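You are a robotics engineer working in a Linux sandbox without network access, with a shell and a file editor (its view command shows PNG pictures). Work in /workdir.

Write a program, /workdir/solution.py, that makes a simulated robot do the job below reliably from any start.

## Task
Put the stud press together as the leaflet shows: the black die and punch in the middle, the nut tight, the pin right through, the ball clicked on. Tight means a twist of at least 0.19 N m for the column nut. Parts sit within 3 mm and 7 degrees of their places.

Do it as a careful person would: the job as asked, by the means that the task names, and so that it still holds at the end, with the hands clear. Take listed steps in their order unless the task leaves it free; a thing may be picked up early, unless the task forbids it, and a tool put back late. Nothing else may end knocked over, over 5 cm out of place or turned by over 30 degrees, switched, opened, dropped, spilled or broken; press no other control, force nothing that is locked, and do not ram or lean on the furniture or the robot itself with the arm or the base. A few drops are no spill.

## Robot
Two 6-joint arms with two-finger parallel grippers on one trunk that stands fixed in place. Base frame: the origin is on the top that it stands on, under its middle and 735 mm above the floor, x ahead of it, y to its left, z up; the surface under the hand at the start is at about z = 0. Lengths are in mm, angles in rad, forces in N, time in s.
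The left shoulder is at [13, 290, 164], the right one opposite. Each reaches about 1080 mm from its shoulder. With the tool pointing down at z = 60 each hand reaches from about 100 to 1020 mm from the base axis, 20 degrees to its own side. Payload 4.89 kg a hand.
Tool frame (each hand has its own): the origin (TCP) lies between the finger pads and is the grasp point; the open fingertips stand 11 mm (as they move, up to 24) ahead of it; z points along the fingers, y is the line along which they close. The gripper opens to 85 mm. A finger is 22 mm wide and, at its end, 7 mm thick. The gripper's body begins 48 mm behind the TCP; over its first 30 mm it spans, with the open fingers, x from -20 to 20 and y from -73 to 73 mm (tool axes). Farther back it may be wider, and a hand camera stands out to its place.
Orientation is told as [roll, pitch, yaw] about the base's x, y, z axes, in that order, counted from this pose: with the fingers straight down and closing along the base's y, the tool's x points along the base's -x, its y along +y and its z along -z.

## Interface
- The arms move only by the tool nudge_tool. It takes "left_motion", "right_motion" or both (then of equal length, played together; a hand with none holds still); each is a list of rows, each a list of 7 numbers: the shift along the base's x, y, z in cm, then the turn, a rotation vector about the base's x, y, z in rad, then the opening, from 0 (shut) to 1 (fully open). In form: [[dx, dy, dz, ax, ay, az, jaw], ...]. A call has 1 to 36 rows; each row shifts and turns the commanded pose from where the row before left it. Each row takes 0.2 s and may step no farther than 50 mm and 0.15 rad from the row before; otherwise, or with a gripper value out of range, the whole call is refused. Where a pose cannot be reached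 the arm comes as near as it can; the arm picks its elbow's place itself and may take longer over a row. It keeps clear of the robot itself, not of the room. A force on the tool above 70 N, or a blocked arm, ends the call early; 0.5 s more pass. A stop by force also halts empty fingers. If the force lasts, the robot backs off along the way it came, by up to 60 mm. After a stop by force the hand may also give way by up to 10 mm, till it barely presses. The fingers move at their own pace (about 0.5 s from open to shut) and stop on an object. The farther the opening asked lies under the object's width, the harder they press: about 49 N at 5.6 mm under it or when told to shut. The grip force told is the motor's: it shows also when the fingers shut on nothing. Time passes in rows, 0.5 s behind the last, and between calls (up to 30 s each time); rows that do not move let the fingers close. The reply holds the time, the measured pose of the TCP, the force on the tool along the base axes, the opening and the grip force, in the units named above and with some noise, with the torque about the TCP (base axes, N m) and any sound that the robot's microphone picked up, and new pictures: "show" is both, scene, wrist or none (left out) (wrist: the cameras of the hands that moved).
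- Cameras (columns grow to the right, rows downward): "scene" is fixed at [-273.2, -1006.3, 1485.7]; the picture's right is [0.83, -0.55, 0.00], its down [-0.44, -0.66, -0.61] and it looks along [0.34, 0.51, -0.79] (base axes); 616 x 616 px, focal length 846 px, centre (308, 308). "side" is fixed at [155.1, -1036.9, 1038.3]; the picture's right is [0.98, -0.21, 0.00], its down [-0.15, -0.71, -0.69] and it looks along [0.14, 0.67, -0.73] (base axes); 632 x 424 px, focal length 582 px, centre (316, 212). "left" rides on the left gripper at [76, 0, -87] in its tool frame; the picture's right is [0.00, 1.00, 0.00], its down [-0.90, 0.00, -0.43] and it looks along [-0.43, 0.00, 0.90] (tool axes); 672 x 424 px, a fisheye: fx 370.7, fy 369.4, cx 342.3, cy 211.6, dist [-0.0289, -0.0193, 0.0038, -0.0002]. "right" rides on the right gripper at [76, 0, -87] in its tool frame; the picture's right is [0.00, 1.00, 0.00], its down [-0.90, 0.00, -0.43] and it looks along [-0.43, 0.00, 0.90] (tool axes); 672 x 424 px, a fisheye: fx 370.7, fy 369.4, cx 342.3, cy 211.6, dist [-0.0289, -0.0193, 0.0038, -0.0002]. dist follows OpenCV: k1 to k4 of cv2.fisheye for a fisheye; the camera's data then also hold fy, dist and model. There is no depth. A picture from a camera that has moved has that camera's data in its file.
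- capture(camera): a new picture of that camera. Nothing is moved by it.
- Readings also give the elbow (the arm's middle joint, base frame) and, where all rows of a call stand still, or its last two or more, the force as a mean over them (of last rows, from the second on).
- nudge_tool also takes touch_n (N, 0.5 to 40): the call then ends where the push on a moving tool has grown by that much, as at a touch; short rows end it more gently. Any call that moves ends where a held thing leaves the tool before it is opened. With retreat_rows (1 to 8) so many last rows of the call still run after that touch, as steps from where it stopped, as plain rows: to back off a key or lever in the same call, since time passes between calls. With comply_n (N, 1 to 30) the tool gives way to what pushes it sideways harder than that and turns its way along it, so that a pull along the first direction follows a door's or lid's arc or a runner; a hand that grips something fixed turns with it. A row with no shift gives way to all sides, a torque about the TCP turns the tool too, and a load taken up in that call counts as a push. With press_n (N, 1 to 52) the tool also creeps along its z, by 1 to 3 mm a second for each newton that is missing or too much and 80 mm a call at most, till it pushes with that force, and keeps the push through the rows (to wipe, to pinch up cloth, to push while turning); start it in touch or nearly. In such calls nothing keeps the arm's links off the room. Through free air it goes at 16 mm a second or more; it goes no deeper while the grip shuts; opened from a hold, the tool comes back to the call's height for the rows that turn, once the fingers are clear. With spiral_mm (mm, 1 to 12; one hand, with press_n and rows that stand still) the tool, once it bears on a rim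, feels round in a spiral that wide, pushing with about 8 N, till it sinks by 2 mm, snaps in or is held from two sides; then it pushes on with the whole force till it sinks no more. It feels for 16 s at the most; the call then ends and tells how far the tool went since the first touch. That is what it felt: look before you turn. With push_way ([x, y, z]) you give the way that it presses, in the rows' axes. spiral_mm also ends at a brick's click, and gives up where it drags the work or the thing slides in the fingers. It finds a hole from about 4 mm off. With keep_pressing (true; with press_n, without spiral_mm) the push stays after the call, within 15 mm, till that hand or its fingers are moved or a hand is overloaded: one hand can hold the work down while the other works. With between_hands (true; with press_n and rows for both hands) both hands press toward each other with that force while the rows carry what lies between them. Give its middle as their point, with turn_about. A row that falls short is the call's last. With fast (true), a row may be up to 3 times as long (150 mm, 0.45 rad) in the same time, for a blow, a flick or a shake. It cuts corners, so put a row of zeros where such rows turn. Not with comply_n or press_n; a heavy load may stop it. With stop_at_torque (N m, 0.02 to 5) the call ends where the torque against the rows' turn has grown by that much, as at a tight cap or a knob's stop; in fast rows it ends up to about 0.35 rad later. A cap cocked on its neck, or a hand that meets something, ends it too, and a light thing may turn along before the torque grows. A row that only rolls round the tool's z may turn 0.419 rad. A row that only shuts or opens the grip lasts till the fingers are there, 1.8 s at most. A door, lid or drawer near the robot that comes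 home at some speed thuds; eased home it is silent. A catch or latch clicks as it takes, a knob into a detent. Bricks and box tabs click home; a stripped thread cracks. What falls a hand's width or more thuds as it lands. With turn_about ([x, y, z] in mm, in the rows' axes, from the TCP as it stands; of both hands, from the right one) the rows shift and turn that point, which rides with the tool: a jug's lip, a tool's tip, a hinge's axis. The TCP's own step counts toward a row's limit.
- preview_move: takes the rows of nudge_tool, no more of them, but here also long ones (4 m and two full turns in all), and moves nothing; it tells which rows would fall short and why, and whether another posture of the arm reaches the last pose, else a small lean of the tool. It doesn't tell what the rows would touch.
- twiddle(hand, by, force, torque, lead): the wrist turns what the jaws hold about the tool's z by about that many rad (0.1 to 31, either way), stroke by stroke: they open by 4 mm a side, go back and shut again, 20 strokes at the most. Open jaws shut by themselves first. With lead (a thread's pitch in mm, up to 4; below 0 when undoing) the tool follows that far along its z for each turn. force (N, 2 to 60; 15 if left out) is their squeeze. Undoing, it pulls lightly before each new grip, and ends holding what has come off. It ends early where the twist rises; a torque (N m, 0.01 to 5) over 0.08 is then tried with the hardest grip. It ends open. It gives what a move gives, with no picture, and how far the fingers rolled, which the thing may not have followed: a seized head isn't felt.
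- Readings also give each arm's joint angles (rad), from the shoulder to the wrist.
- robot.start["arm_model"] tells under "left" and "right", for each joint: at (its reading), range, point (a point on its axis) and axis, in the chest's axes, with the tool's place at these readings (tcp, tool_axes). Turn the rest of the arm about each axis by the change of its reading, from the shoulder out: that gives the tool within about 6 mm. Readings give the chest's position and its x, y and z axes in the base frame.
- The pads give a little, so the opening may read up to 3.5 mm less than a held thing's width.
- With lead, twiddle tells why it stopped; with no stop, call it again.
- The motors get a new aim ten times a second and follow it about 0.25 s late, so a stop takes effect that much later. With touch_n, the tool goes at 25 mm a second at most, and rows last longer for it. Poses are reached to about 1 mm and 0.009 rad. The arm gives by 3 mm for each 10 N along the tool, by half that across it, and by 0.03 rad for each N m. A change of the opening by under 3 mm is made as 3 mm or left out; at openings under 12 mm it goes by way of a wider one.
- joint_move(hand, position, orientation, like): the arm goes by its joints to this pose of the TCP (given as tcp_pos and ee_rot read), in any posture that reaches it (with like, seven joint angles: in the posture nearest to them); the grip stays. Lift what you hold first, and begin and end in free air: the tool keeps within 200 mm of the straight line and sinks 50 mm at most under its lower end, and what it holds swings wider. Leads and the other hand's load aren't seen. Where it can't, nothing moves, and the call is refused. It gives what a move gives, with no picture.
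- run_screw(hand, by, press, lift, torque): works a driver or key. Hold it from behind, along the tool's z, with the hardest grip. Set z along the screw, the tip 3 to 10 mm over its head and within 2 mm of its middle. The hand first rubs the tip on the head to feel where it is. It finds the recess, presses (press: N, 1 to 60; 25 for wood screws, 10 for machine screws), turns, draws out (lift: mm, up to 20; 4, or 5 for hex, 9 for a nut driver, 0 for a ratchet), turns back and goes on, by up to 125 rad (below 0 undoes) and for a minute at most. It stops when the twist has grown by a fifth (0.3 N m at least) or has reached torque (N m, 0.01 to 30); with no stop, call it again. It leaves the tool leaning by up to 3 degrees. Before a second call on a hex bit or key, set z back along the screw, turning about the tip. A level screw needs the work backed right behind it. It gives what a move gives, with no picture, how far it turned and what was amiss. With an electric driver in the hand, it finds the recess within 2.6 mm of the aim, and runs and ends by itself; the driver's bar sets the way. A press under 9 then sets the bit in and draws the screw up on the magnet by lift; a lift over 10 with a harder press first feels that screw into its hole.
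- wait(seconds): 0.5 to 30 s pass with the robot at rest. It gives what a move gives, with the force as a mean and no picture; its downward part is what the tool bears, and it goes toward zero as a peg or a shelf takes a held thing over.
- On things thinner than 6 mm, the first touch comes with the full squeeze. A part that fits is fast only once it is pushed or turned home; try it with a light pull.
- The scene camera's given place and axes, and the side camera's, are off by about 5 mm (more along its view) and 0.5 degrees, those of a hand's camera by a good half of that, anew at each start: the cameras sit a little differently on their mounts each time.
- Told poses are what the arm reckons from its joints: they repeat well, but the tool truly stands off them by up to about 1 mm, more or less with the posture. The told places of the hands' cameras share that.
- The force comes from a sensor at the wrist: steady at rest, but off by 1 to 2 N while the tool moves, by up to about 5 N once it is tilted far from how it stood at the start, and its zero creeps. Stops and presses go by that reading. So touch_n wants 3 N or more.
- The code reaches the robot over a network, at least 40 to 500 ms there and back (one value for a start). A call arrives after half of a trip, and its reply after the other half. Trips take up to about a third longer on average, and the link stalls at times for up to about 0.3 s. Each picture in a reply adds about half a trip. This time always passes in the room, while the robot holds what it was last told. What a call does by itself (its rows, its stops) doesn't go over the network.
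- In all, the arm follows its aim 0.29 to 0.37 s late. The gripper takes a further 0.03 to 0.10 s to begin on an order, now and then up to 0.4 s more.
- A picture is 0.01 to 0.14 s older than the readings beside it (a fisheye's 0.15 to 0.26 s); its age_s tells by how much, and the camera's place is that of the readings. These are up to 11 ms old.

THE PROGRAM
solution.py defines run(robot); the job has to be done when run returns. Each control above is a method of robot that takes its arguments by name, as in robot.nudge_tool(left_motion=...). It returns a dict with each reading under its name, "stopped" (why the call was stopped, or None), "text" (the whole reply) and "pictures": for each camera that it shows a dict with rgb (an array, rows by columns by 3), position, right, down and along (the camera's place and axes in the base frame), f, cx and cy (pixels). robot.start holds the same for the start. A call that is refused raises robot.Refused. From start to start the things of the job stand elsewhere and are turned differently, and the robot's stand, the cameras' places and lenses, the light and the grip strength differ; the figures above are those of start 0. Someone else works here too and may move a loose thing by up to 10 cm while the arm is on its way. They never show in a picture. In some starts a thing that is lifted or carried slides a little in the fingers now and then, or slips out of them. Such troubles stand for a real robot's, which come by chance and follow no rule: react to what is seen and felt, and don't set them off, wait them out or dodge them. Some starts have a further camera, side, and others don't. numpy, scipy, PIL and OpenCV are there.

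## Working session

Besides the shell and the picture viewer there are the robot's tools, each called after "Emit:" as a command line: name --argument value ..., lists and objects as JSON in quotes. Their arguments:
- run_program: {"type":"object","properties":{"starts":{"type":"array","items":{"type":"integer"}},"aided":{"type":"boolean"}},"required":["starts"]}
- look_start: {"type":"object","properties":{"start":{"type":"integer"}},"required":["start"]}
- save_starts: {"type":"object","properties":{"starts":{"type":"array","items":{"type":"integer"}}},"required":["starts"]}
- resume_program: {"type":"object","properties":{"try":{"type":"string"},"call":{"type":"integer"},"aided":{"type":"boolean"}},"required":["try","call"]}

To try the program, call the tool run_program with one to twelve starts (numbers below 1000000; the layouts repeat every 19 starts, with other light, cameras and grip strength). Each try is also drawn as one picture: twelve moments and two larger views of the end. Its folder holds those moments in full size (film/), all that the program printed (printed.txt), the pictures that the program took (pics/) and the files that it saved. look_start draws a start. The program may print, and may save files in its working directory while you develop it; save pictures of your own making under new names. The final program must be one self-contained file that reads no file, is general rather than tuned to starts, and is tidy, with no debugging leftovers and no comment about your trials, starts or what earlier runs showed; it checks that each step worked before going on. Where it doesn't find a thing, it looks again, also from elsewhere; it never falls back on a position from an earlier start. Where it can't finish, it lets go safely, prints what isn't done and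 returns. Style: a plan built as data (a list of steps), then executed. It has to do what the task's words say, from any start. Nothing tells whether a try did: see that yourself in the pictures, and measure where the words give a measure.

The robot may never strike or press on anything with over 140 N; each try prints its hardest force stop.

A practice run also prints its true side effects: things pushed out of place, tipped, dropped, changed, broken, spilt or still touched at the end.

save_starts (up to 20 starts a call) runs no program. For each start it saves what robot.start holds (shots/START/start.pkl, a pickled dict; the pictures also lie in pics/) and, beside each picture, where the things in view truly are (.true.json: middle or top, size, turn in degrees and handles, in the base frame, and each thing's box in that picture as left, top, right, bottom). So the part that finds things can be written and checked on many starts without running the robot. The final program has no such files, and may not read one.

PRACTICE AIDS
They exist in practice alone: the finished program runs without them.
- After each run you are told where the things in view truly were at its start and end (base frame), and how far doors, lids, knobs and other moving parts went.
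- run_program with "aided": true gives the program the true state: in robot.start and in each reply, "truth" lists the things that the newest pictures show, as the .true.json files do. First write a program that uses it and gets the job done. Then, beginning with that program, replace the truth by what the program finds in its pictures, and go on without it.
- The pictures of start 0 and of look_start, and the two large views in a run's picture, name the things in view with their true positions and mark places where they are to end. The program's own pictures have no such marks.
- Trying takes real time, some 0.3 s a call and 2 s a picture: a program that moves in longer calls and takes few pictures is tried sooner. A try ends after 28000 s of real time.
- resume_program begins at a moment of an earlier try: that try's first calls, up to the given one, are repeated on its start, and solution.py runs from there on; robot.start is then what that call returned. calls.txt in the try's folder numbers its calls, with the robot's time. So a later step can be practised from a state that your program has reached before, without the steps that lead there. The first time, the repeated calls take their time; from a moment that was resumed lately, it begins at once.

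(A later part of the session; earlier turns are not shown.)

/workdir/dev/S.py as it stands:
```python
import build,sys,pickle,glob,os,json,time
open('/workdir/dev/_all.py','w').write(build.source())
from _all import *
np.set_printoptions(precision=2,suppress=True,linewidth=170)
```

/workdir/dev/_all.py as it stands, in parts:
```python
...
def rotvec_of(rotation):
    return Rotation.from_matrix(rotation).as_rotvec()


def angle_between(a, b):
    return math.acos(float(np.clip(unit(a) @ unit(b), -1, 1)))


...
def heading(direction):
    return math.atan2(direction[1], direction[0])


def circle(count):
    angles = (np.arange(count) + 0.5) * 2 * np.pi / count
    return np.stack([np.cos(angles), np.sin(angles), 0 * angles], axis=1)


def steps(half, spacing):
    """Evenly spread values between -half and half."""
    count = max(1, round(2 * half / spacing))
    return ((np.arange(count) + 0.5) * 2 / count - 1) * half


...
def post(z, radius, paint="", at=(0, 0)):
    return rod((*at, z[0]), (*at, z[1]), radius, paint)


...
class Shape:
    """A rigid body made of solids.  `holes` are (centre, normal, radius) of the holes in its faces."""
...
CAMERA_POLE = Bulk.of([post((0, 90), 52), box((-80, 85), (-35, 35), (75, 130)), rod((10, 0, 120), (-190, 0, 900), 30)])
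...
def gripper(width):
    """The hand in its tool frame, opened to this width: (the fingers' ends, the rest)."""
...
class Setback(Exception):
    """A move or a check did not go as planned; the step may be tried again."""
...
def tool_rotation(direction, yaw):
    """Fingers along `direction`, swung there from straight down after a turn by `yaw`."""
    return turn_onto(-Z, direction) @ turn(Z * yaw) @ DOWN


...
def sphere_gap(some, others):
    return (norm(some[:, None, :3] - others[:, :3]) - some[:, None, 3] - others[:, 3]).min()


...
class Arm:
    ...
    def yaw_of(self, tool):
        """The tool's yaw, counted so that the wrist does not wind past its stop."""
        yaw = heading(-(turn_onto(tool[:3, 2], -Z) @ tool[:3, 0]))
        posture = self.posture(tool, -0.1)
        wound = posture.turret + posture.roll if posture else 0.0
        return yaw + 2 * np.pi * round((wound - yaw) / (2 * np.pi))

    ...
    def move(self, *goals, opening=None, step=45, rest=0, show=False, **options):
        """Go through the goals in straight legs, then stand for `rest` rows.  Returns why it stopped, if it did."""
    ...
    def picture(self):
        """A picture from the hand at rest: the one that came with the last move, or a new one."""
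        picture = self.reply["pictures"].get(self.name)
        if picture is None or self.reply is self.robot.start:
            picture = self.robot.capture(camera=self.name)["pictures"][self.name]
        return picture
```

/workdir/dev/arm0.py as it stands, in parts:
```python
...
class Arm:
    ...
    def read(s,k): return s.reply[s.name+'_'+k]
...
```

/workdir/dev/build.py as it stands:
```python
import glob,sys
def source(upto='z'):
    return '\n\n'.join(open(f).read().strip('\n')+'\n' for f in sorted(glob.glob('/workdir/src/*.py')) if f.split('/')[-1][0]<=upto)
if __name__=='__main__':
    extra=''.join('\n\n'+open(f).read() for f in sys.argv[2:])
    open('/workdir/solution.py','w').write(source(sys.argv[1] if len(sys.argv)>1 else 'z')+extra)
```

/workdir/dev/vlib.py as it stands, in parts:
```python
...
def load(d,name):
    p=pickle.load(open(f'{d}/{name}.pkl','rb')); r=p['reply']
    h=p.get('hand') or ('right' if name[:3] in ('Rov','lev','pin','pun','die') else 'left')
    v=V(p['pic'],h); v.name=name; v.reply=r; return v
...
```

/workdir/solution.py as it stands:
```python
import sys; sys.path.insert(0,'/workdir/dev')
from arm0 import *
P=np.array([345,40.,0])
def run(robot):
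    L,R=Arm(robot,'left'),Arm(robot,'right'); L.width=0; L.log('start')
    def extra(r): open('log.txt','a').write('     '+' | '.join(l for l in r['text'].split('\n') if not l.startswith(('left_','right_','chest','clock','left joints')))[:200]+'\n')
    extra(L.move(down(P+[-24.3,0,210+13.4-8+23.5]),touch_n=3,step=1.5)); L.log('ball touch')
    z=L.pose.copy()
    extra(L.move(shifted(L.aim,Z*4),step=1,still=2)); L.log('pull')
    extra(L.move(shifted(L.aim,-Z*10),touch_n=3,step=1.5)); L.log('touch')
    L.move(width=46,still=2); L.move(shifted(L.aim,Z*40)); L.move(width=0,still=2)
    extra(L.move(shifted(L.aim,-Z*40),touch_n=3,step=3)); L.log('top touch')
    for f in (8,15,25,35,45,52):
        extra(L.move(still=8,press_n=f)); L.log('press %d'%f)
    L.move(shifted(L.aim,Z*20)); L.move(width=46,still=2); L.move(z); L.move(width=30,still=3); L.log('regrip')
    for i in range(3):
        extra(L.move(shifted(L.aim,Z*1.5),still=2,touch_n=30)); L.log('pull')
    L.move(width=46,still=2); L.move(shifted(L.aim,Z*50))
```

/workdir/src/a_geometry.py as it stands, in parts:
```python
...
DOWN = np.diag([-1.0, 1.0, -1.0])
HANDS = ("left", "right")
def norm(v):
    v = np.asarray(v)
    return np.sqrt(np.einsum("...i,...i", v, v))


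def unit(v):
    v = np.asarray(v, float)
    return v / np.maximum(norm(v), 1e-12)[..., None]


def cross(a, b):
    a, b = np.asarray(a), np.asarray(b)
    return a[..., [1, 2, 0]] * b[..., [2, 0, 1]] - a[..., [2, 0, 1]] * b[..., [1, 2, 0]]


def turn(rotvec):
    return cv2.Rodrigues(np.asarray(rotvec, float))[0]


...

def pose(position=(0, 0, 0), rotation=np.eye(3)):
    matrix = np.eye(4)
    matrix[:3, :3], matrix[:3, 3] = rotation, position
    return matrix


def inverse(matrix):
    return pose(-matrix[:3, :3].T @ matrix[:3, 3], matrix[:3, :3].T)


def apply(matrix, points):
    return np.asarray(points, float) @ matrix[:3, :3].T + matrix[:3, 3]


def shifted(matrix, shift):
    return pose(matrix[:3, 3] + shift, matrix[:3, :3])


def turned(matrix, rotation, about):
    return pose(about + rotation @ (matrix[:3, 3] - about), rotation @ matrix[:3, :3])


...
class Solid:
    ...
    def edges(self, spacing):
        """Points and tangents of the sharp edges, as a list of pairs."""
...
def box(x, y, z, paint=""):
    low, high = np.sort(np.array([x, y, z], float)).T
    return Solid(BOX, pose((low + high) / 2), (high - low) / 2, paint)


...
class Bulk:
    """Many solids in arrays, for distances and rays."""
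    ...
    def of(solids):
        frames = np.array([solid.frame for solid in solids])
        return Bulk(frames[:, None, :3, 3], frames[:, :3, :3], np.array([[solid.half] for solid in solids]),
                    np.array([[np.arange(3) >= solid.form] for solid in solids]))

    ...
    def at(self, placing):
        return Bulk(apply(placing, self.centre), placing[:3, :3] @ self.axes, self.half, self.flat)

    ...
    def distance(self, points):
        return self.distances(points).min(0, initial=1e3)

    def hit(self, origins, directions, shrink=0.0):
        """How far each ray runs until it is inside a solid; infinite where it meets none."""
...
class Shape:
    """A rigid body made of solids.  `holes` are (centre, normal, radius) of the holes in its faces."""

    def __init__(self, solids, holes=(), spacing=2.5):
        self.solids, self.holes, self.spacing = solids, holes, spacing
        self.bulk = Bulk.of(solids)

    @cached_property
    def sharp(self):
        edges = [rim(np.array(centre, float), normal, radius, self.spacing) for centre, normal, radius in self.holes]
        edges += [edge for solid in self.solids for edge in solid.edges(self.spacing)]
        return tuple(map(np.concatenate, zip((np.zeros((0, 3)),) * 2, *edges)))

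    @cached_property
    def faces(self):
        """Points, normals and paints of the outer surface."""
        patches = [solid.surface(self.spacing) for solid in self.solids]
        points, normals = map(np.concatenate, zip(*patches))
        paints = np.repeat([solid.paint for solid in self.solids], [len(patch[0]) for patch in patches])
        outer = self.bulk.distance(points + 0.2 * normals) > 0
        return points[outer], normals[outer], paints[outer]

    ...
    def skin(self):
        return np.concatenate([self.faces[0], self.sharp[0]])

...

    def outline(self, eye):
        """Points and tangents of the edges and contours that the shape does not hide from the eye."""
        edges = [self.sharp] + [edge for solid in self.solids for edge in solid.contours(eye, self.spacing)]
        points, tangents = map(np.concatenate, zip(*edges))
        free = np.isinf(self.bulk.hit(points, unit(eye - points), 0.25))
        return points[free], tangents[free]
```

```bash
cd /workdir; cat > src/d_vision.py <<'E'
# ---------------------------------------------------------------- pictures and fitting

class View:
    """A picture from a hand's fisheye camera.  `screen` is the robot's own bulk as it stood."""

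    def __init__(self, picture, arm, screen):
        axes = np.array([picture["right"], picture["down"], picture["along"]]).T
        self.told = pose(picture["position"], Rotation.from_matrix(axes).as_matrix())
        self.focal, self.centre = np.array([picture["f"], picture["fy"]]), np.array([picture["cx"], picture["cy"]])
        self.lens = np.array([*picture["dist"][::-1], 1.0])
        self.rgb, self.size = picture["rgb"], np.array(picture["rgb"].shape[1::-1])
        self.arm, self.screen = arm, screen
        self.camera = self.told @ arm.mount

    @property
    def eye(self):
        return self.camera[:3, 3]

    def project(self, points, camera=None):
        local = apply(inverse(self.camera if camera is None else camera), points)
        radial = np.maximum(norm(local[..., :2]), 1e-9)
        angle = np.minimum(np.arctan2(radial, local[..., 2]), 1.45)
        return local[..., :2] * (angle * np.polyval(self.lens, angle ** 2) / radial)[..., None] * self.focal + self.centre

    def rays(self, pixels):
        flat = (pixels - self.centre) / self.focal
        angle = radial = np.maximum(norm(flat), 1e-9)
        for _ in range(6):
            angle = radial / np.polyval(self.lens, angle ** 2)
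        local = np.concatenate([flat * (np.sin(angle) / radial)[..., None], np.cos(angle)[..., None]], -1)
        return local @ self.camera[:3, :3].T

    def sample(self, image, pixels):
        pixels = pixels.astype(np.float32)
        return cv2.remap(image, pixels if pixels.ndim == 3 else pixels[None], None, cv2.INTER_LINEAR).reshape(
            pixels.shape[:-1] + image.shape[2:]) if pixels.size else np.zeros(pixels.shape[:-1] + image.shape[2:])

    def shows(self, points, others):
        """Which points lie in the picture and are hidden neither by the robot nor by the other bulk."""
        pixels, sight = self.project(points), self.eye - points
        shown = ((pixels > 4) & (pixels < self.size - 5)).all(-1)
        if shown.any():
            middle, reach = points[shown].mean(0), norm(np.ptp(points[shown], axis=0)) / 2 + 12
            line = np.linspace(middle, self.eye, math.ceil(norm(middle - self.eye) / 20) + 1)
            bulk = self.screen + others
            bulk = bulk[bulk.distances(line).min(1) < reach]
            shown[shown] = bulk.hit(points[shown], unit(sight[shown]), 0.8) > norm(sight[shown]) - 12
        return shown

    @cached_property
    def free(self):
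        """1 where the robot does not hide the view."""
        grid = np.stack(np.meshgrid(*(np.arange(3.5, side, 8) for side in self.size)), -1)
        rays = self.rays(grid).reshape(-1, 3)
        free = np.isinf(self.screen.hit(self.eye + 12 * rays, rays)).reshape(grid.shape[:2]).astype(np.float32)
        return cv2.resize(cv2.erode(free, np.ones((3, 3))), tuple(map(int, self.size)))

    @cached_property
    def slopes(self):
        """Colour gradients as squared vectors, so that light-dark and dark-light edges count alike."""
        image = cv2.GaussianBlur(np.log(self.rgb + np.float32(25)), (0, 0), 0.7)
        across, down = (cv2.Scharr(image, cv2.CV_32F, *order) / 32 for order in ((1, 0), (0, 1)))
        return np.dstack([(across ** 2 - down ** 2).sum(2), 2 * (across * down).sum(2)])

    def edges_near(self, pixels, normals, reach):
        """Offset and contrast of the likeliest edge along each normal."""
        offsets = np.arange(-reach - 0.5, reach + 0.6, 0.25)
        slopes = self.sample(self.slopes, pixels[:, None] + offsets[:, None] * normals[:, None])
        u, v = normals.T[..., None]
        contrast = np.sqrt(np.maximum(slopes[..., 0] * (u * u - v * v) + slopes[..., 1] * 2 * u * v, 0))
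        contrast = ndimage.gaussian_filter1d(contrast, 2, axis=1, mode="nearest")
        before, here, after = contrast[:, :-2], contrast[:, 1:-1], contrast[:, 2:]
        merit = ((here >= before) & (here > after)) * np.sqrt(here) * np.exp(-1.4 * (offsets[1:-1] / reach) ** 2)
        best = np.arange(len(pixels)), merit.argmax(1)
        bend = np.minimum(before[best] - 2 * here[best] + after[best], -1e-9)
        fraction = np.clip(0.5 * (before[best] - after[best]) / bend, -0.5, 0.5)
        return offsets[1:-1][best[1]] + 0.25 * fraction, here[best] * (merit[best] > 0)


class Trace:
    """The outline of a shape in one view, matched to the picture's edges."""

    def __init__(self, view, shape, placing, others):
        points, tangents = shape.outline(apply(inverse(placing), view.eye))
        slant = norm(cross(tangents, unit(points - apply(inverse(placing), view.eye))))
        shown = view.shows(apply(placing, points), others) & (slant > 0.15)
        self.view, self.points, self.tangents = view, points[shown], tangents[shown]
        self.share = shown.mean() if len(shown) else 0.0

    def match(self, placing, reach):
        pixels = self.view.project(apply(placing, self.points))
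        self.normals = unit(self.view.project(apply(placing, self.points + 0.1 * self.tangents)) - pixels) @ [[0, 1], [-1, 0]]
        self.offsets, contrast = self.view.edges_near(pixels, self.normals, reach)
        self.targets = pixels + self.offsets[:, None] * self.normals
        self.weights = np.clip((contrast - 0.008) / 0.03, 0, 1)
        return self

    def misses(self, placing, camera=None):
        return ((self.view.project(apply(placing, self.points), camera) - self.targets) * self.normals).sum(1)

    @property
    def support(self):
        """For each point, how well an edge lies right under it."""
        return self.weights * np.exp(-0.5 * (self.offsets / 1.2) ** 2)


def solve(misses, weights, values, leeway, scale):
    """Robust Gauss-Newton steps on `misses(values)`; each value is drawn towards 0 by its leeway."""
    for _ in range(3):
        miss = misses(values)
        slope = np.stack([(misses(values + 1e-3 * change) - miss) / 1e-3 for change in np.diag(leeway)], 1)
        weighted = slope.T * weights / (1 + (miss / scale) ** 2) / scale ** 2
        pull = values / np.maximum(leeway, 1e-9)
        values = values - leeway * np.linalg.solve(weighted @ slope + np.eye(len(values)), weighted @ miss + pull)
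    return values


def nudged(placing, values, about, axes=np.eye(3)):
    return shifted(turned(placing, turn(axes @ values[3:6]), about), axes @ values[:3])


def fit(shape, start, views, others, leeway, reaches=(5, 3.5, 2.5, 2, 1.5), axes=np.eye(3)):
    """The pose near `start` in which the shape's outline lies on the edges in the views.

    `leeway` tells how far it is expected to be shifted along, and turned about, each of the axes.
    """
    values, placing, about = np.zeros(6), start, apply(start, shape.centre)
    for number, reach in enumerate(reaches):
        if number % 2 == 0:
            traces = [trace for view in views if len((trace := Trace(view, shape, placing, others)).points) > 8]
        if not traces:
            break
        weights = np.concatenate([trace.match(placing, reach).weights * min(1, 40 / len(trace.points)) for trace in traces])
        values = solve(lambda v: np.concatenate([trace.misses(nudged(start, v, about, axes)) for trace in traces]),
                       weights, values, np.array(leeway, float), 0.35 * reach)
        placing = nudged(start, values, about, axes)
    return placing


def edge_support(shape, placing, views, others):
    support = [trace.match(placing, 2).support for view in views
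               if len((trace := Trace(view, shape, placing, others)).points) > 8]
    return np.concatenate(support).mean() if support else 0.0


def calibrate(views, bench, others):
    """Where the camera truly sits on its hand, and where the bench stands, from views of the press's base."""
    traces = []
    for view in views:
        placing = fit(BASE, bench, [view], others, (6, 6, 6, 0.02, 0.02, 0.02), (12, 9, 6, 4, 3, 2, 1.5))
        traces.append(Trace(view, BASE, placing, others).match(placing, 1.5))

    def unpack(values):
        return nudged(np.eye(4), values[:6], np.zeros(3)), nudged(bench, values[6:], bench[:3, 3])

    def misses(values):
        mount, placing = unpack(values)
        return np.concatenate([trace.misses(placing, trace.view.told @ mount) for trace in traces])

    weights = np.concatenate([trace.weights * 40 / len(trace.points) for trace in traces])
    values, leeway = np.zeros(12), np.array([3, 3, 4, 0.008, 0.008, 0.008, 20, 20, 0.7, 0, 0, 0.1])
    for scale in (8, 3, 1.5):
        values = solve(misses, weights, values, leeway, scale)
    return *unpack(values), np.average(np.abs(misses(values)), weights=weights)
E
cat > src/f_cell.py <<'E'
# ---------------------------------------------------------------- moving about

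UNKNOWN = Bulk.of([box((150, 900), (-900, 900), (-50, 200))])  # what is kept clear of until the bench is found
LOOSE_PARTS = Bulk.of([box((-200, 380), (-540, 600), (0, 100))])  # and until the parts are found


def ball_bulk(spheres):
    count = len(spheres)
    return Bulk(spheres[:, None, :3], np.tile(np.eye(3), (count, 1, 1)), np.tile(spheres[:, None, 3:], 3),
                np.zeros((count, 1, 3), bool))


def looking(eye, target, yaw):
    """The tool's pose in which its camera stands at `eye` and has `target` a little clear of the fingers."""
    rotation = tool_rotation(unit(target - eye), yaw) @ turn(Y * 0.32)
    return pose(eye - rotation @ CAMERA_MOUNT[:3, 3], rotation)


class Cell:
    """The two arms, and what is known of the things around them."""

    def __init__(self, robot):
        self.robot, self.arms = robot, [Arm(robot, name) for name in HANDS]
        self.bench, self.parts, self.surveyed = None, [], False

    def other(self, arm):
        return self.arms[arm is self.arms[0]]

    def things(self, *but):
        """All that is known to stand about, other than the robot and the parts named."""
        if self.bench is None:
            return CAMERA_POLE
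        bulk = (BASE.bulk + BOARD.bulk + HOLDERS + ROOM).at(self.bench) + CAMERA_POLE
        for part in self.parts:
            if part.pose is not None and not part.grip and part not in but:
                bulk += part.shape.bulk.at(part.pose)
        return bulk

    def obstacles(self, *but):
        if self.surveyed:
            return self.things(*but)
        return self.things(*but) + (UNKNOWN if self.bench is None else LOOSE_PARTS.at(self.bench))

    def stance(self, arm, tool, obstacles, spare=0.08):
        """The arm's posture at this pose if its links are clear of the obstacles and of each other."""
        posture = arm.posture(tool, spare)
        if posture is None or sphere_gap(posture.hand, np.concatenate([posture.trunk, posture.forearm[:-2]])) < 300 * spare:
            return None
        links = np.concatenate([posture.trunk[8:], posture.forearm, posture.wrist])
        clear = (obstacles.distance(links[:, :3]) - links[:, 3]).min() > 150 * spare
        return posture if clear and sphere_gap(posture.wrist, posture.trunk) > 200 * spare else None

    def clearance(self, arm, tool, obstacles):
        """How near the hand and its load come to the obstacles."""
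        shapes = [(shape, tool) for shape in gripper(round(arm.opening))]
        if arm.load:
            shapes.append((arm.load.shape, tool @ arm.load.grip.hold))
        return min(gap(shape, placing, obstacles) for shape, placing in shapes)

    def route(self, arm, goal, obstacles):
        """The lowest clear way to the goal, as (waypoints, postures on the way); None if there is none."""
        start, margin = arm.aim, 18
        first, last = (min(margin, self.clearance(arm, tool, obstacles) - 1.5) for tool in (start, goal))
        ways = [([goal], [min(first, last) if norm(goal[:3, 3] - start[:3, 3]) < 40 else margin])]
        for outward, height in itertools.product((0, 480, 600), np.arange(min(start[2, 3], goal[2, 3]), 420, 25)):
            up, over = (shifted(tool, Z * max(0, height - tool[2, 3])) for tool in (start, goal))
            if outward:
                legs = arm.leg(up, over, 20)
                middle = legs[len(legs) // 2]
                radial = (middle[:3, 3] - arm.root) * [1, 1, 0]
                ways.append(([up, shifted(middle, unit(radial) * outward - radial), over, goal], [first, margin, margin, last]))
            else:
                ways.append(([up, over, goal], [first, margin, last]))
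        for way, margins in ways:
            postures = []
            for tool, margin in [(tool, margin) for a, b, margin in zip([start] + way, way, margins) for tool in arm.leg(a, b, 20)]:
                postures.append(self.stance(arm, tool, obstacles, 0.03))
                if postures[-1] is None or self.clearance(arm, tool, obstacles) < margin:
                    break
            else:
                return way, postures
        return None

    def make_room(self, arm, postures):
        """Move this arm out of the way of the other's postures, unless it is clear of them."""
        spheres = np.concatenate([posture.spheres for posture in postures])
        if sphere_gap(arm.posture(arm.aim, -1).spheres, spheres) > 45:
            return
        other = self.other(arm)
        obstacles = self.obstacles() + ball_bulk(other.posture(other.aim, -1).spheres)
        for swing, reach in ((0.3, 400), (0.15, 400), (0, 380), (0.6, 380), (1.0, 380), (1.6, 380), (2.2, 380)):
            if self.bench is None and swing > 0:
                continue
            rotation = turn(Z * swing * arm.side)
            park = pose(arm.root + rotation @ [reach, arm.offset, 190], rotation @ DOWN)
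            posture = self.stance(arm, park, obstacles)
            if posture and sphere_gap(posture.spheres, spheres) > 45 and (found := self.route(arm, park, obstacles)):
                arm.move(*found[0])
                return
        raise Setback(f"the {arm.name} arm is in the way")

    def travel(self, arm, goal, then=(), show=False):
        """Go to the goal by a clear way; the other arm also makes room for the poses that are to follow."""
        found = self.route(arm, goal, self.obstacles())
        if found is None:
            raise Setback(f"no clear way for the {arm.name} arm")
        self.make_room(self.other(arm), found[1] + [arm.posture(tool, -1) for tool in then])
        arm.move(*found[0], show=show)

    def view(self, arm):
        other = self.other(arm)
        own = arm.posture(arm.tool, -1)
        screen = ball_bulk(np.concatenate([own.trunk, other.posture(other.tool, -1).spheres[:-len(HAND_SPHERES)]]))
        for hand in self.arms:
            for shape in gripper(round(min(hand.width, OPEN))):
                screen += shape.bulk.at(hand.tool)
        return View(arm.picture(), arm, screen)

    def look(self, arm, target, spots):
        """A view of the target from the first of the spots, given as (eye, yaw), that the hand can get to."""
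        for eye, yaw in spots:
            tool, obstacles = looking(eye, target, yaw), self.obstacles()
            if self.stance(arm, tool, obstacles) and self.clearance(arm, tool, obstacles) > 25:
                try:
                    self.travel(arm, tool, show=True)
                    return self.view(arm)
                except Dropped:
                    raise
                except Setback:
                    continue
        return None


def gap(shape, placing, obstacles, enough=30.0):
    """The shape's distance from the obstacles, if it is less than `enough`."""
    near = obstacles.near(apply(placing, shape.centre), shape.radius + enough)
    centres, radii, groups = shape.patches
    distances = near.distances(apply(placing, centres)) - radii
    close = distances < enough
    if not close.any():
        return enough
    return min(enough, near[close.any(1)].distance(apply(placing, shape.skin[close.any(0)[groups]])).min())
E
python3 - <<'E'
import re
p='/workdir/src/a_geometry.py'; s=open(p).read()
s=s.replace('''    def outline(self, eye):''','''    @cached_property
    def patches(self):
        """The skin in coarse cells: their centres, their radius and the cell of each point."""
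        cells, groups = np.unique(np.round(self.skin / 24), axis=0, return_inverse=True)
        return cells * 24, 12 * math.sqrt(3), groups.ravel()

    def outline(self, eye):''')
open(p,'w').write(s)
E
```

```text
(no output)
```

```bash
cd /workdir; cat > dev/x_collect.py <<'E'
import pickle, time
_n=[0]
def log(*a):
    open('log.txt','a').write(' '.join(str(np.round(x,2).tolist()) if isinstance(x,(np.ndarray,float)) else str(x) for x in a)+'\n')
def keep(view,tag):
    pickle.dump(dict(rgb=view.rgb,told=view.told,focal=view.focal,centre=view.centre,lens=view.lens,size=view.size,hand=view.arm.name,
        screen=list(vars(view.screen).values()),tool=view.arm.tool,width=view.arm.width,truth=view.arm.reply.get('truth')),open('v%03d_%s.pkl'%(_n[0],tag),'wb')); _n[0]+=1
def spot(target,dist,pitch,azimuth,yaw=None):
    return target-dist*turn(Z*azimuth)@[math.sin(pitch),0,-math.cos(pitch)], azimuth if yaw is None else yaw
def find_base(cell,arm):
    target=np.array([400.,0,0])
    for k in range(3):
        view=cell.look(arm,target,[(np.array([target[0]-60,target[1],430.]),0)]); keep(view,'base')
        rgb=cv2.GaussianBlur(view.rgb,(0,0),1.5)/np.median(view.rgb.reshape(-1,3),0)
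        green=((rgb[...,1]>1.3*rgb[...,0])&(rgb[...,1]>0.9*rgb[...,2])&(view.free>0.5)).astype(np.uint8)
        green=cv2.morphologyEx(green,cv2.MORPH_OPEN,np.ones((5,5)))
        n,lab,st,_=cv2.connectedComponentsWithStats(green)
        uv=np.argwhere(lab==1+st[1:,4].argmax())[:,::-1]; rays=view.rays(uv)
        pts=view.eye+rays*((28-view.eye[2])/rays[:,2:])
        c,size,ang=cv2.minAreaRect(pts[:,:2].astype(np.float32)); log('rect',c,size,ang)
        best=[]
        for q in range(4):
            R=turn(Z*(math.radians(ang)+q*np.pi/2)); p=pose(np.array([*c,0])-R@[54.6,0,0],R)
            p=fit(BASE,p,[view],CAMERA_POLE,(20,20,3,0,0,0.1),(14,10,7,5,3,2)); best.append((edge_support(BASE,p,[view],CAMERA_POLE),q,p))
        log([round(b[0],2) for b in best]); s,_,p=max(best)
        if s>0.35: cell.bench=p; return [view]
        target=np.array([*c,0.])
def run(robot):
    cell=Cell(robot); t0=time.time()
    pickle.dump(robot.start.get('truth'),open('truth.pkl','wb'))
    for arm in cell.arms:
        views=find_base(cell,arm) if cell.bench is None else []
        target=apply(cell.bench,(45,0,40))
        for d,p,a in ((380,0.15,0),(250,0.55,-1.3*arm.side),(240,0.7,0),(250,0.55,1.3*arm.side))[len(views):]:
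            v=cell.look(arm,target,[spot(target,d+e,p,a) for e in (0,40,80)])
            if v: views.append(v); keep(v,'base')
        t=time.time(); arm.mount,cell.bench,err=calibrate(views,cell.bench,cell.things())
        log(arm.name,'mount',arm.mount[:3,3],rotvec_of(arm.mount[:3,:3])*1e3,'bench',cell.bench[:3,3],heading(cell.bench[:3,0])*1e3,'err',err,len(views),time.time()-t,arm.reply['clock'])
        pickle.dump((arm.mount,cell.bench),open(arm.name+'.pkl','wb'))
        for ex,tx,y in ((-70,-130,130),(30,50,130),(130,220,130),(130,220,370),(30,50,370),(-70,-130,370)):
            target=apply(cell.bench,(tx,y*arm.side*1.05,0))
            v=cell.look(arm,target,[(apply(cell.bench,(ex+dx,(y-dy)*arm.side,390)),yaw*arm.side) for dx,dy,yaw in ((0,0,0),(40,0,0),(0,50,0),(40,50,0),(0,0,-1.2),(0,0,1.2),(80,50,0),(120,50,0))])
            log('survey',ex,y,v and v.eye,v and arm.yaw_of(arm.tool),arm.reply['clock'],time.time()-t0)
            if v: keep(v,'survey')
E
python3 dev/build.py z dev/x_collect.py; python3 -c "import solution"
```

```text
(no output)
```

Emit:
run_program --starts '[7]' --aided true

```text
start 7: the program ran to its end; ended at 71 s after 22 calls; force stops 0; side effects: none; picture: runs/011_start7/film.png
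truly, at the start (base frame, mm): edge fence middle [111.0, 69.0, 7.0], turned -85.0 degrees; press head middle [400.0, 186.0, 48.0], turned 85.0 degrees; thick washer middle [280.0, 335.0, 23.0], turned -90.0 degrees; stud die middle [210.0, -228.0, 20.0], turned 158.0 degrees; return spring middle [447.0, -378.0, 23.0], turned -135.0 degrees; stud punch middle [305.0, -245.0, 43.0], turned -90.0 degrees; eyelet die middle [142.0, -265.0, 13.0], turned -134.0 degrees; return spring middle [135.0, -55.0, 8.0], turned -91.0 degrees; eyelet punch middle [321.0, -282.0, 43.0], turned 79.0 degrees; stud die middle [147.0, -128.0, 13.0], turned -160.0 degrees; return spring middle [469.0, 22.0, 23.0], turned -159.0 degrees; stud punch middle [232.0, -92.0, 43.0], turned -154.0 degrees; press lever middle [417.0, -220.0, 58.0], turned -90.0 degrees; pivot pin middle [400.0, -344.0, 27.0], turned 24.0 degrees; column nut middle [346.0, 359.0, 19.0], turned 89.0 degrees; handle ball middle [465.0, 353.0, 26.0], turned -2.0 degrees
truly, at the end (base frame, mm): edge fence middle [111.0, 69.0, 7.0], turned -85.0 degrees; press head middle [400.0, 186.0, 48.0], turned 85.0 degrees; thick washer middle [280.0, 335.0, 23.0], turned -90.0 degrees; stud die middle [210.0, -228.0, 20.0], turned 158.0 degrees; return spring middle [447.0, -378.0, 23.0], turned -135.0 degrees; stud punch middle [305.0, -245.0, 43.0], turned -90.0 degrees; eyelet die middle [142.0, -265.0, 13.0], turned -134.0 degrees; return spring middle [135.0, -55.0, 8.0], turned -91.0 degrees; eyelet punch middle [321.0, -282.0, 43.0], turned 79.0 degrees; stud die middle [147.0, -128.0, 13.0], turned -160.0 degrees; return spring middle [469.0, 22.0, 23.0], turned -159.0 degrees; stud punch middle [232.0, -92.0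, 43.0], turned -154.0 degrees; press lever middle [417.0, -220.0, 58.0], turned -90.0 degrees; pivot pin middle [400.0, -344.0, 27.0], turned 24.0 degrees; column nut middle [346.0, 359.0, 19.0], turned 89.0 degrees; handle ball middle [465.0, 353.0, 26.0], turned -2.0 degrees
```

```bash
cd /workdir; cat runs/011_start7/log.txt; ls runs/011_start7; cat > dev/D.py <<'E'
from S import *
class FakeArm:
    def __init__(s,name,mount): s.name=name; s.mount=mount; s.tint=None
def loadview(f,arm):
    d=pickle.load(open(f,'rb')); v=View.__new__(View)
    for k in ('rgb','told','focal','centre','lens','size'): setattr(v,k,d[k])
    v.screen=Bulk(*d['screen']); v.arm=arm[d['hand']]; v.camera=v.told@v.arm.mount; v.name=os.path.basename(f)[:-4]; v.data=d
    return v
def loadrun(d):
    arms={}
    for h in HANDS:
        m,bench=pickle.load(open(f'{d}/{h}.pkl','rb')); arms[h]=FakeArm(h,m)
    return [loadview(f,arms) for f in sorted(glob.glob(d+'/v[0-9]*.pkl'))],bench
def sheet(ims,cols,out):
    h=max(i.shape[0] for i in ims); w=max(i.shape[1] for i in ims)
    M=np.zeros(((len(ims)+cols-1)//cols*h,cols*w,3),np.uint8)
    for k,i in enumerate(ims): M[k//cols*h:k//cols*h+i.shape[0],k%cols*w:k%cols*w+i.shape[1]]=i if i.ndim==3 else i[...,None]
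    cv2.imwrite(out,M)
def plain(v,sc=1,mask=False):
    im=(255*(v.rgb[...,::-1]/255.)**0.75)
    if mask: im=im*(0.5+0.5*v.free[...,None])
    im=cv2.resize(im.astype(np.uint8)[::-1,::-1],None,fx=sc,fy=sc,interpolation=cv2.INTER_AREA)
    cv2.putText(im,v.name,(3,12),0,0.45,(0,255,255),1); return im
def overlay(v,items,others=CAMERA_POLE,size=300,margin=14,label='',dots=True,gamma=0.7,around=None):
    uv=np.concatenate([v.project(apply(T,Trace(v,sh,T,others).points)) for sh,T in items])
    al=np.concatenate([v.project(apply(T,sh.skin)) for sh,T in (around or items)])
    c=(al.min(0)+al.max(0))/2; half=(al.max(0)-al.min(0)).max()/2+margin; sc=size/2/half
    M=np.array([[-sc,0,size/2+sc*c[0]],[0,-sc,size/2+sc*c[1]]])
    im=cv2.warpAffine((255*(v.rgb[...,::-1]/255.)**gamma).astype(np.uint8),M,(size,size),flags=cv2.INTER_CUBIC)
    if dots:
        for p in uv@M[:,:2].T+M[:,2]: cv2.circle(im,(int(p[0]*16),int(p[1]*16)),12,(255,0,255),-1,cv2.LINE_AA,4)
    cv2.putText(im,label or v.name,(3,12),0,0.42,(0,255,255),1)
    return im
E
cd dev; python3 - <<'E'
from D import *
vs,b=loadrun('../runs/011_start7')
sheet([plain(v,0.62,True) for v in vs],4,'../tmp/a.png')
E
```

```text
rect (412.6164245605469, 20.97875213623047) (120.06842041015625, 40.21284866333008) 88.16
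[np.float64(0.16), np.float64(0.1), np.float64(0.18), np.float64(0.09)]
rect (398.6110534667969, -81.41724395751953) (67.30824279785156, 56.779266357421875) 0.05
[np.float64(0.12), np.float64(0.11), np.float64(0.17), np.float64(0.15)]
rect (354.7767639160156, -16.2281494140625) (166.23304748535156, 190.71371459960938) 0.4
[np.float64(0.8), np.float64(0.1), np.float64(0.34), np.float64(0.2)]
left mount [4.19, -2.73, -4.2] [-2.74, 3.93, 4.39] bench [294.88, -9.13, -0.62] -2.47 err 0.59 4 0.27 20.2
survey -70 130 [220.99, 126.63, 393.54] 0.0 24.5 24.54
survey 30 130 [320.56, 125.92, 393.32] 0.0 27.2 26.97
survey 130 130 [420.16, 125.63, 392.45] 0.0 29.6 29.27
survey 130 370 [420.62, 315.26, 393.45] 0.03 32.5 31.89
survey 30 370 [321.14, 315.28, 393.81] 0.03 35.0 34.16
survey -70 370 [221.81, 315.44, 394.41] 0.03 37.5 36.35
right mount [1.04, 2.52, 1.39] [-12.71, 4.63, 6.72] bench [295.95, -10.46, -0.15] 2.26 err 0.65 4 0.24 53.3
survey -70 130 [228.88, -139.97, 389.53] -0.0 57.7 53.81
survey 30 130 [330.02, -139.47, 389.15] -0.0 60.3 56.35
survey 130 130 [429.65, -139.47, 389.94] -0.0 62.8 58.81
survey 130 370 [429.87, -329.31, 389.59] -0.03 65.6 61.56
survey 30 370 [330.03, -330.14, 389.01] -0.03 68.1 64.05
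survey -70 370 [229.67, -329.89, 388.28] -0.03 70.6 66.7
calls.txt
film
film.png
left.pkl
log.txt
pics
printed.txt
right.pkl
solution.py
truth.pkl
v000_base.pkl
v001_base.pkl
v002_base.pkl
v003_base.pkl
v004_base.pkl
v005_base.pkl
v006_survey.pkl
v007_survey.pkl
v008_survey.pkl
v009_survey.pkl
v010_survey.pkl
v011_survey.pkl
v012_base.pkl
v013_base.pkl
v014_base.pkl
v015_base.pkl
v016_survey.pkl
v017_survey.pkl
v018_survey.pkl
v019_survey.pkl
v020_survey.pkl
v021_survey.pkl
```

View /workdir/tmp/a.png

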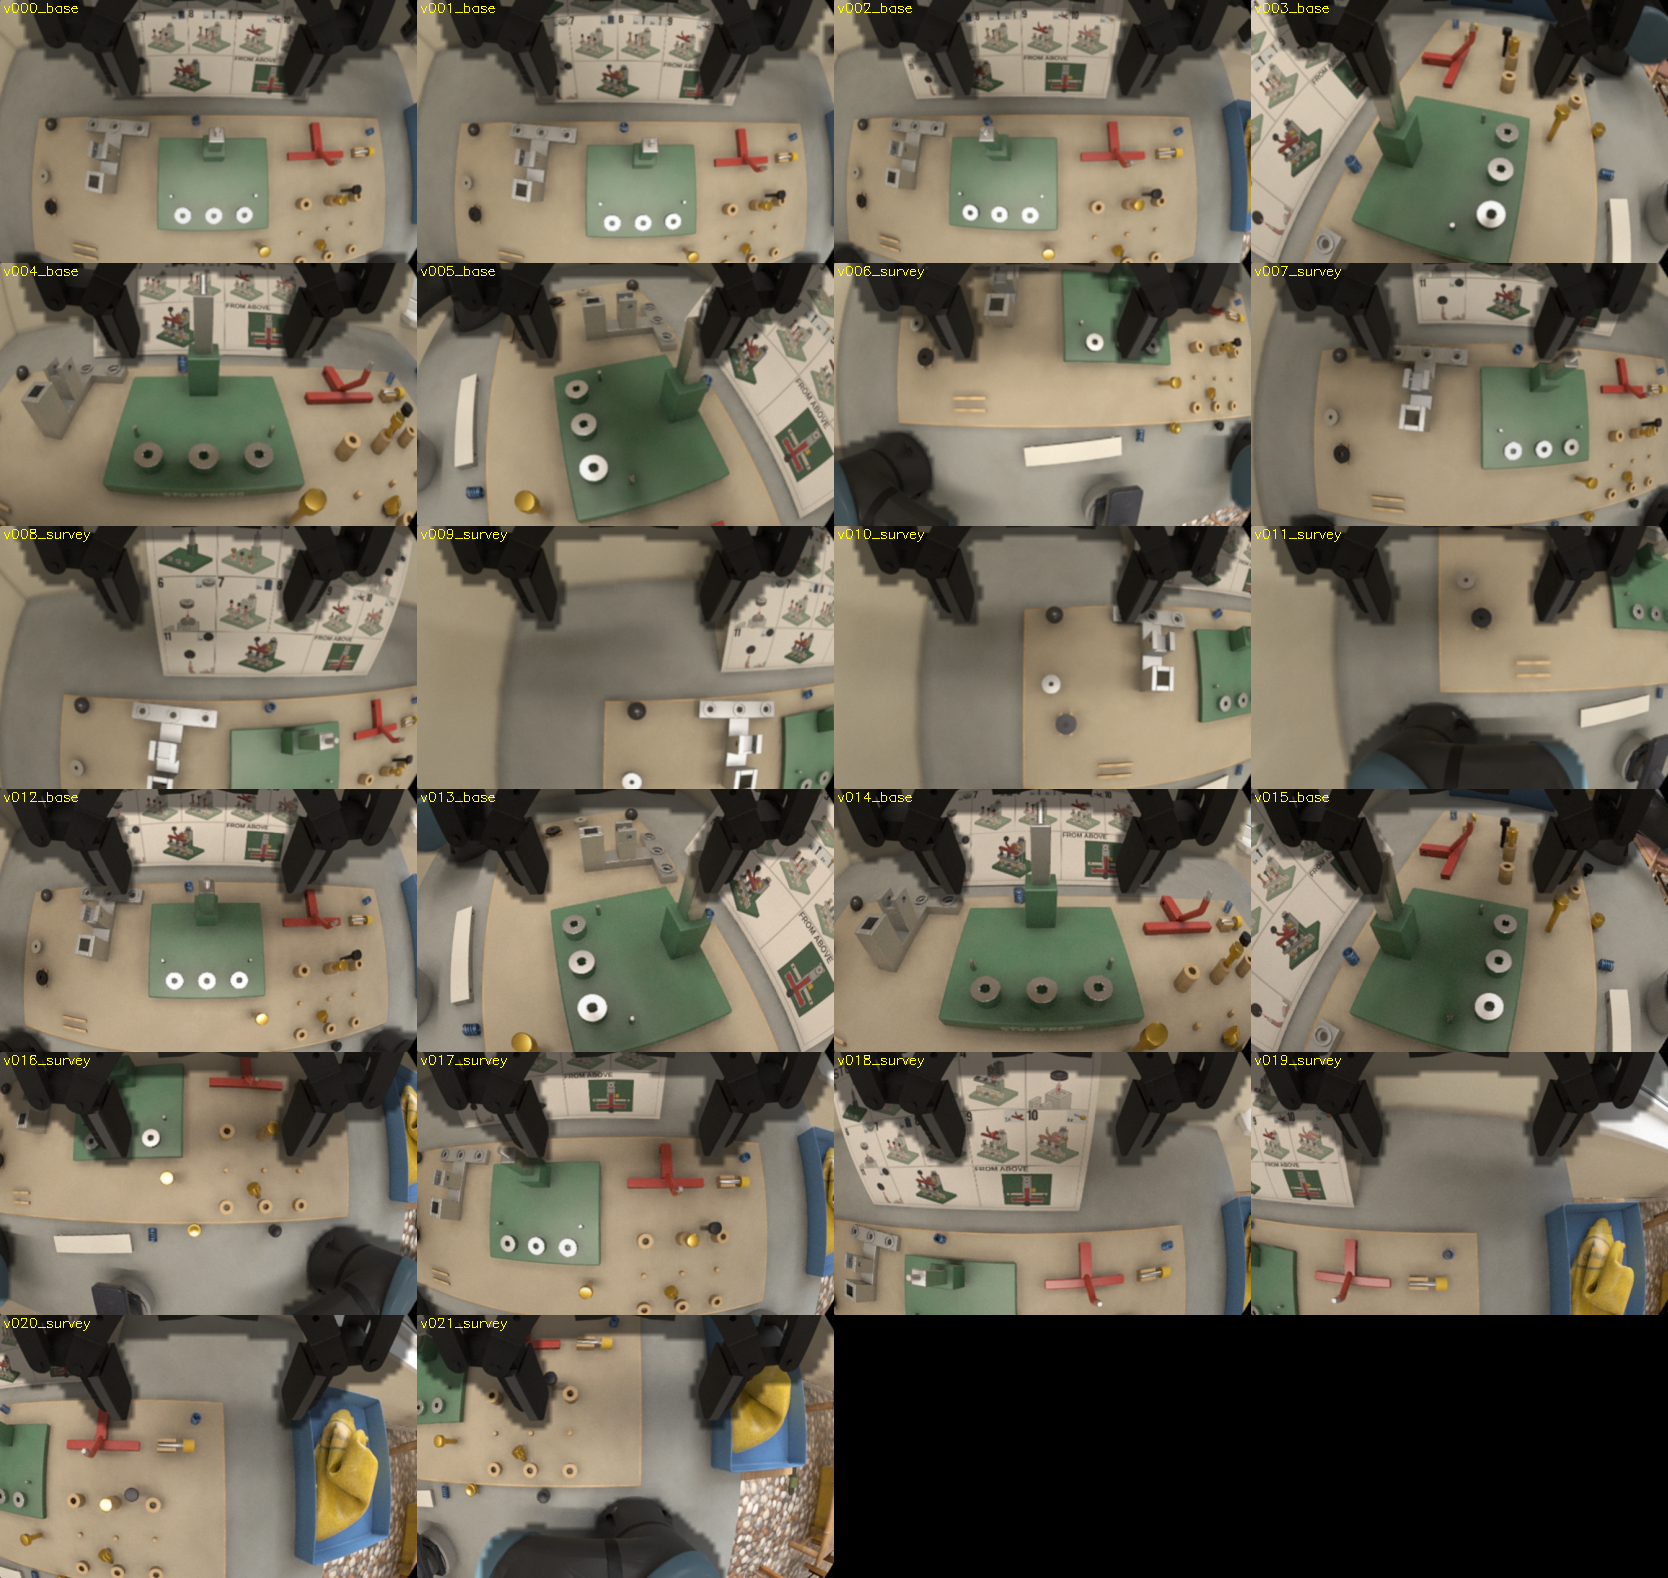

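```bash
cd /workdir; python3 - <<'E'
p='/workdir/src/f_cell.py'; s=open(p).read()
s=s.replace('''        return None


def gap(''','''        return None

    def look_closely(self, arm, target, size, earlier=(), pitch=0.7, but=()):
        """A slanting view of the target from near by, from another side than the earlier views."""
        spots, things = [], self.things(*but)
        outward = heading(target - arm.root)
        for distance, slant, swing in itertools.product((165, 200, 250, 320), (pitch, 0.6 * pitch), steps(2.7, 0.3)):
            sight = turn(Z * (outward + swing)) @ [math.sin(slant), 0, -math.cos(slant)]
            eye = target - (distance + size) * sight
            alike = sum(max(0, 0.85 - angle_between(sight, target - view.eye)) for view in earlier)
            hidden = things.hit(target[None], -sight[None], -6)[0] < distance
            cost = distance / 100 + 2 * (pitch - slant) + 0.25 * abs(swing) + 4 * alike + 2 * hidden
            spots.append((cost + 0.15 * abs(outward + swing - arm.yaw_of(arm.aim)), eye, outward + swing))
        return self.look(arm, target, [spot[1:] for spot in sorted(spots, key=lambda spot: spot[0])])


def gap(''')
open(p,'w').write(s)
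p='/workdir/dev/x_collect.py'; s=open(p).read()
s=s.replace("rgb[...,1]>1.3*rgb[...,0])&(rgb[...,1]>0.9*rgb[...,2])","rgb[...,1]>1.12*rgb[...,0])&(rgb[...,1]>0.97*rgb[...,2])")
s=s.replace("(np.array([target[0]-60,target[1],430.]),0)","(np.array([target[0]-170,target[1],400.]),0)")
s=s.replace("((-70,-130,130),(30,50,130),(130,220,130),(130,220,370),(30,50,370),(-70,-130,370))","((-70,-120,130),(20,30,130),(130,170,130),(130,170,370),(20,30,370),(-70,-120,370))")
s=s.replace("def run(robot):","""class P:
    grip=None
    def __init__(s,t):
        s.name=t['name']; s.c=np.array(t['centre']); s.r=norm(t['size'])/2; s.pose=pose(s.c*[1,1,0]); top=t['foot_top_z'][1]
        s.shape=Shape([post((0,top),s.r*0.9)])
def run(robot):""")
s+='''    cell.parts=[P(t) for t in robot.start['truth']]; cell.surveyed=True
    for arm in cell.arms[::-1]:
        for part in sorted(cell.parts,key=lambda p:p.c[1]):
            if (part.c[1]>cell.bench[1,3])!=(arm.side>0): continue
            views=[]
            for k in range(4 if 'ball' in part.name else 2):
                t=time.time(); v=cell.look_closely(arm,part.c,part.r*0.8,views,1.0 if 'ball' in part.name else 0.7,[part])
                log(part.name,v and norm(v.eye-part.c),v and arm.yaw_of(arm.tool),time.time()-t)
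                if v: views.append(v); keep(v,part.name.replace(' ','_'))
'''
open(p,'w').write(s)
E
python3 dev/build.py z dev/x_collect.py; python3 -c "
import solution,pickle;print(pickle.load(open('runs/011_start7/truth.pkl','rb'))[:2], len(pickle.load(open('runs/011_start7/truth.pkl','rb'))))"
```

```text
[{'name': 'edge fence', 'centre': [111.0, 69.0, 7.0], 'size': [172.0, 14.0, 34.0], 'yaw': -85.0, 'tilt': 90, 'foot_top_z': [0.0, 14.0]}, {'name': 'press head', 'centre': [400.0, 186.0, 48.0], 'size': [140.0, 145.0, 73.0], 'yaw': 85.0, 'tilt': 0, 'foot_top_z': [11.0, 84.0]}] 16
```

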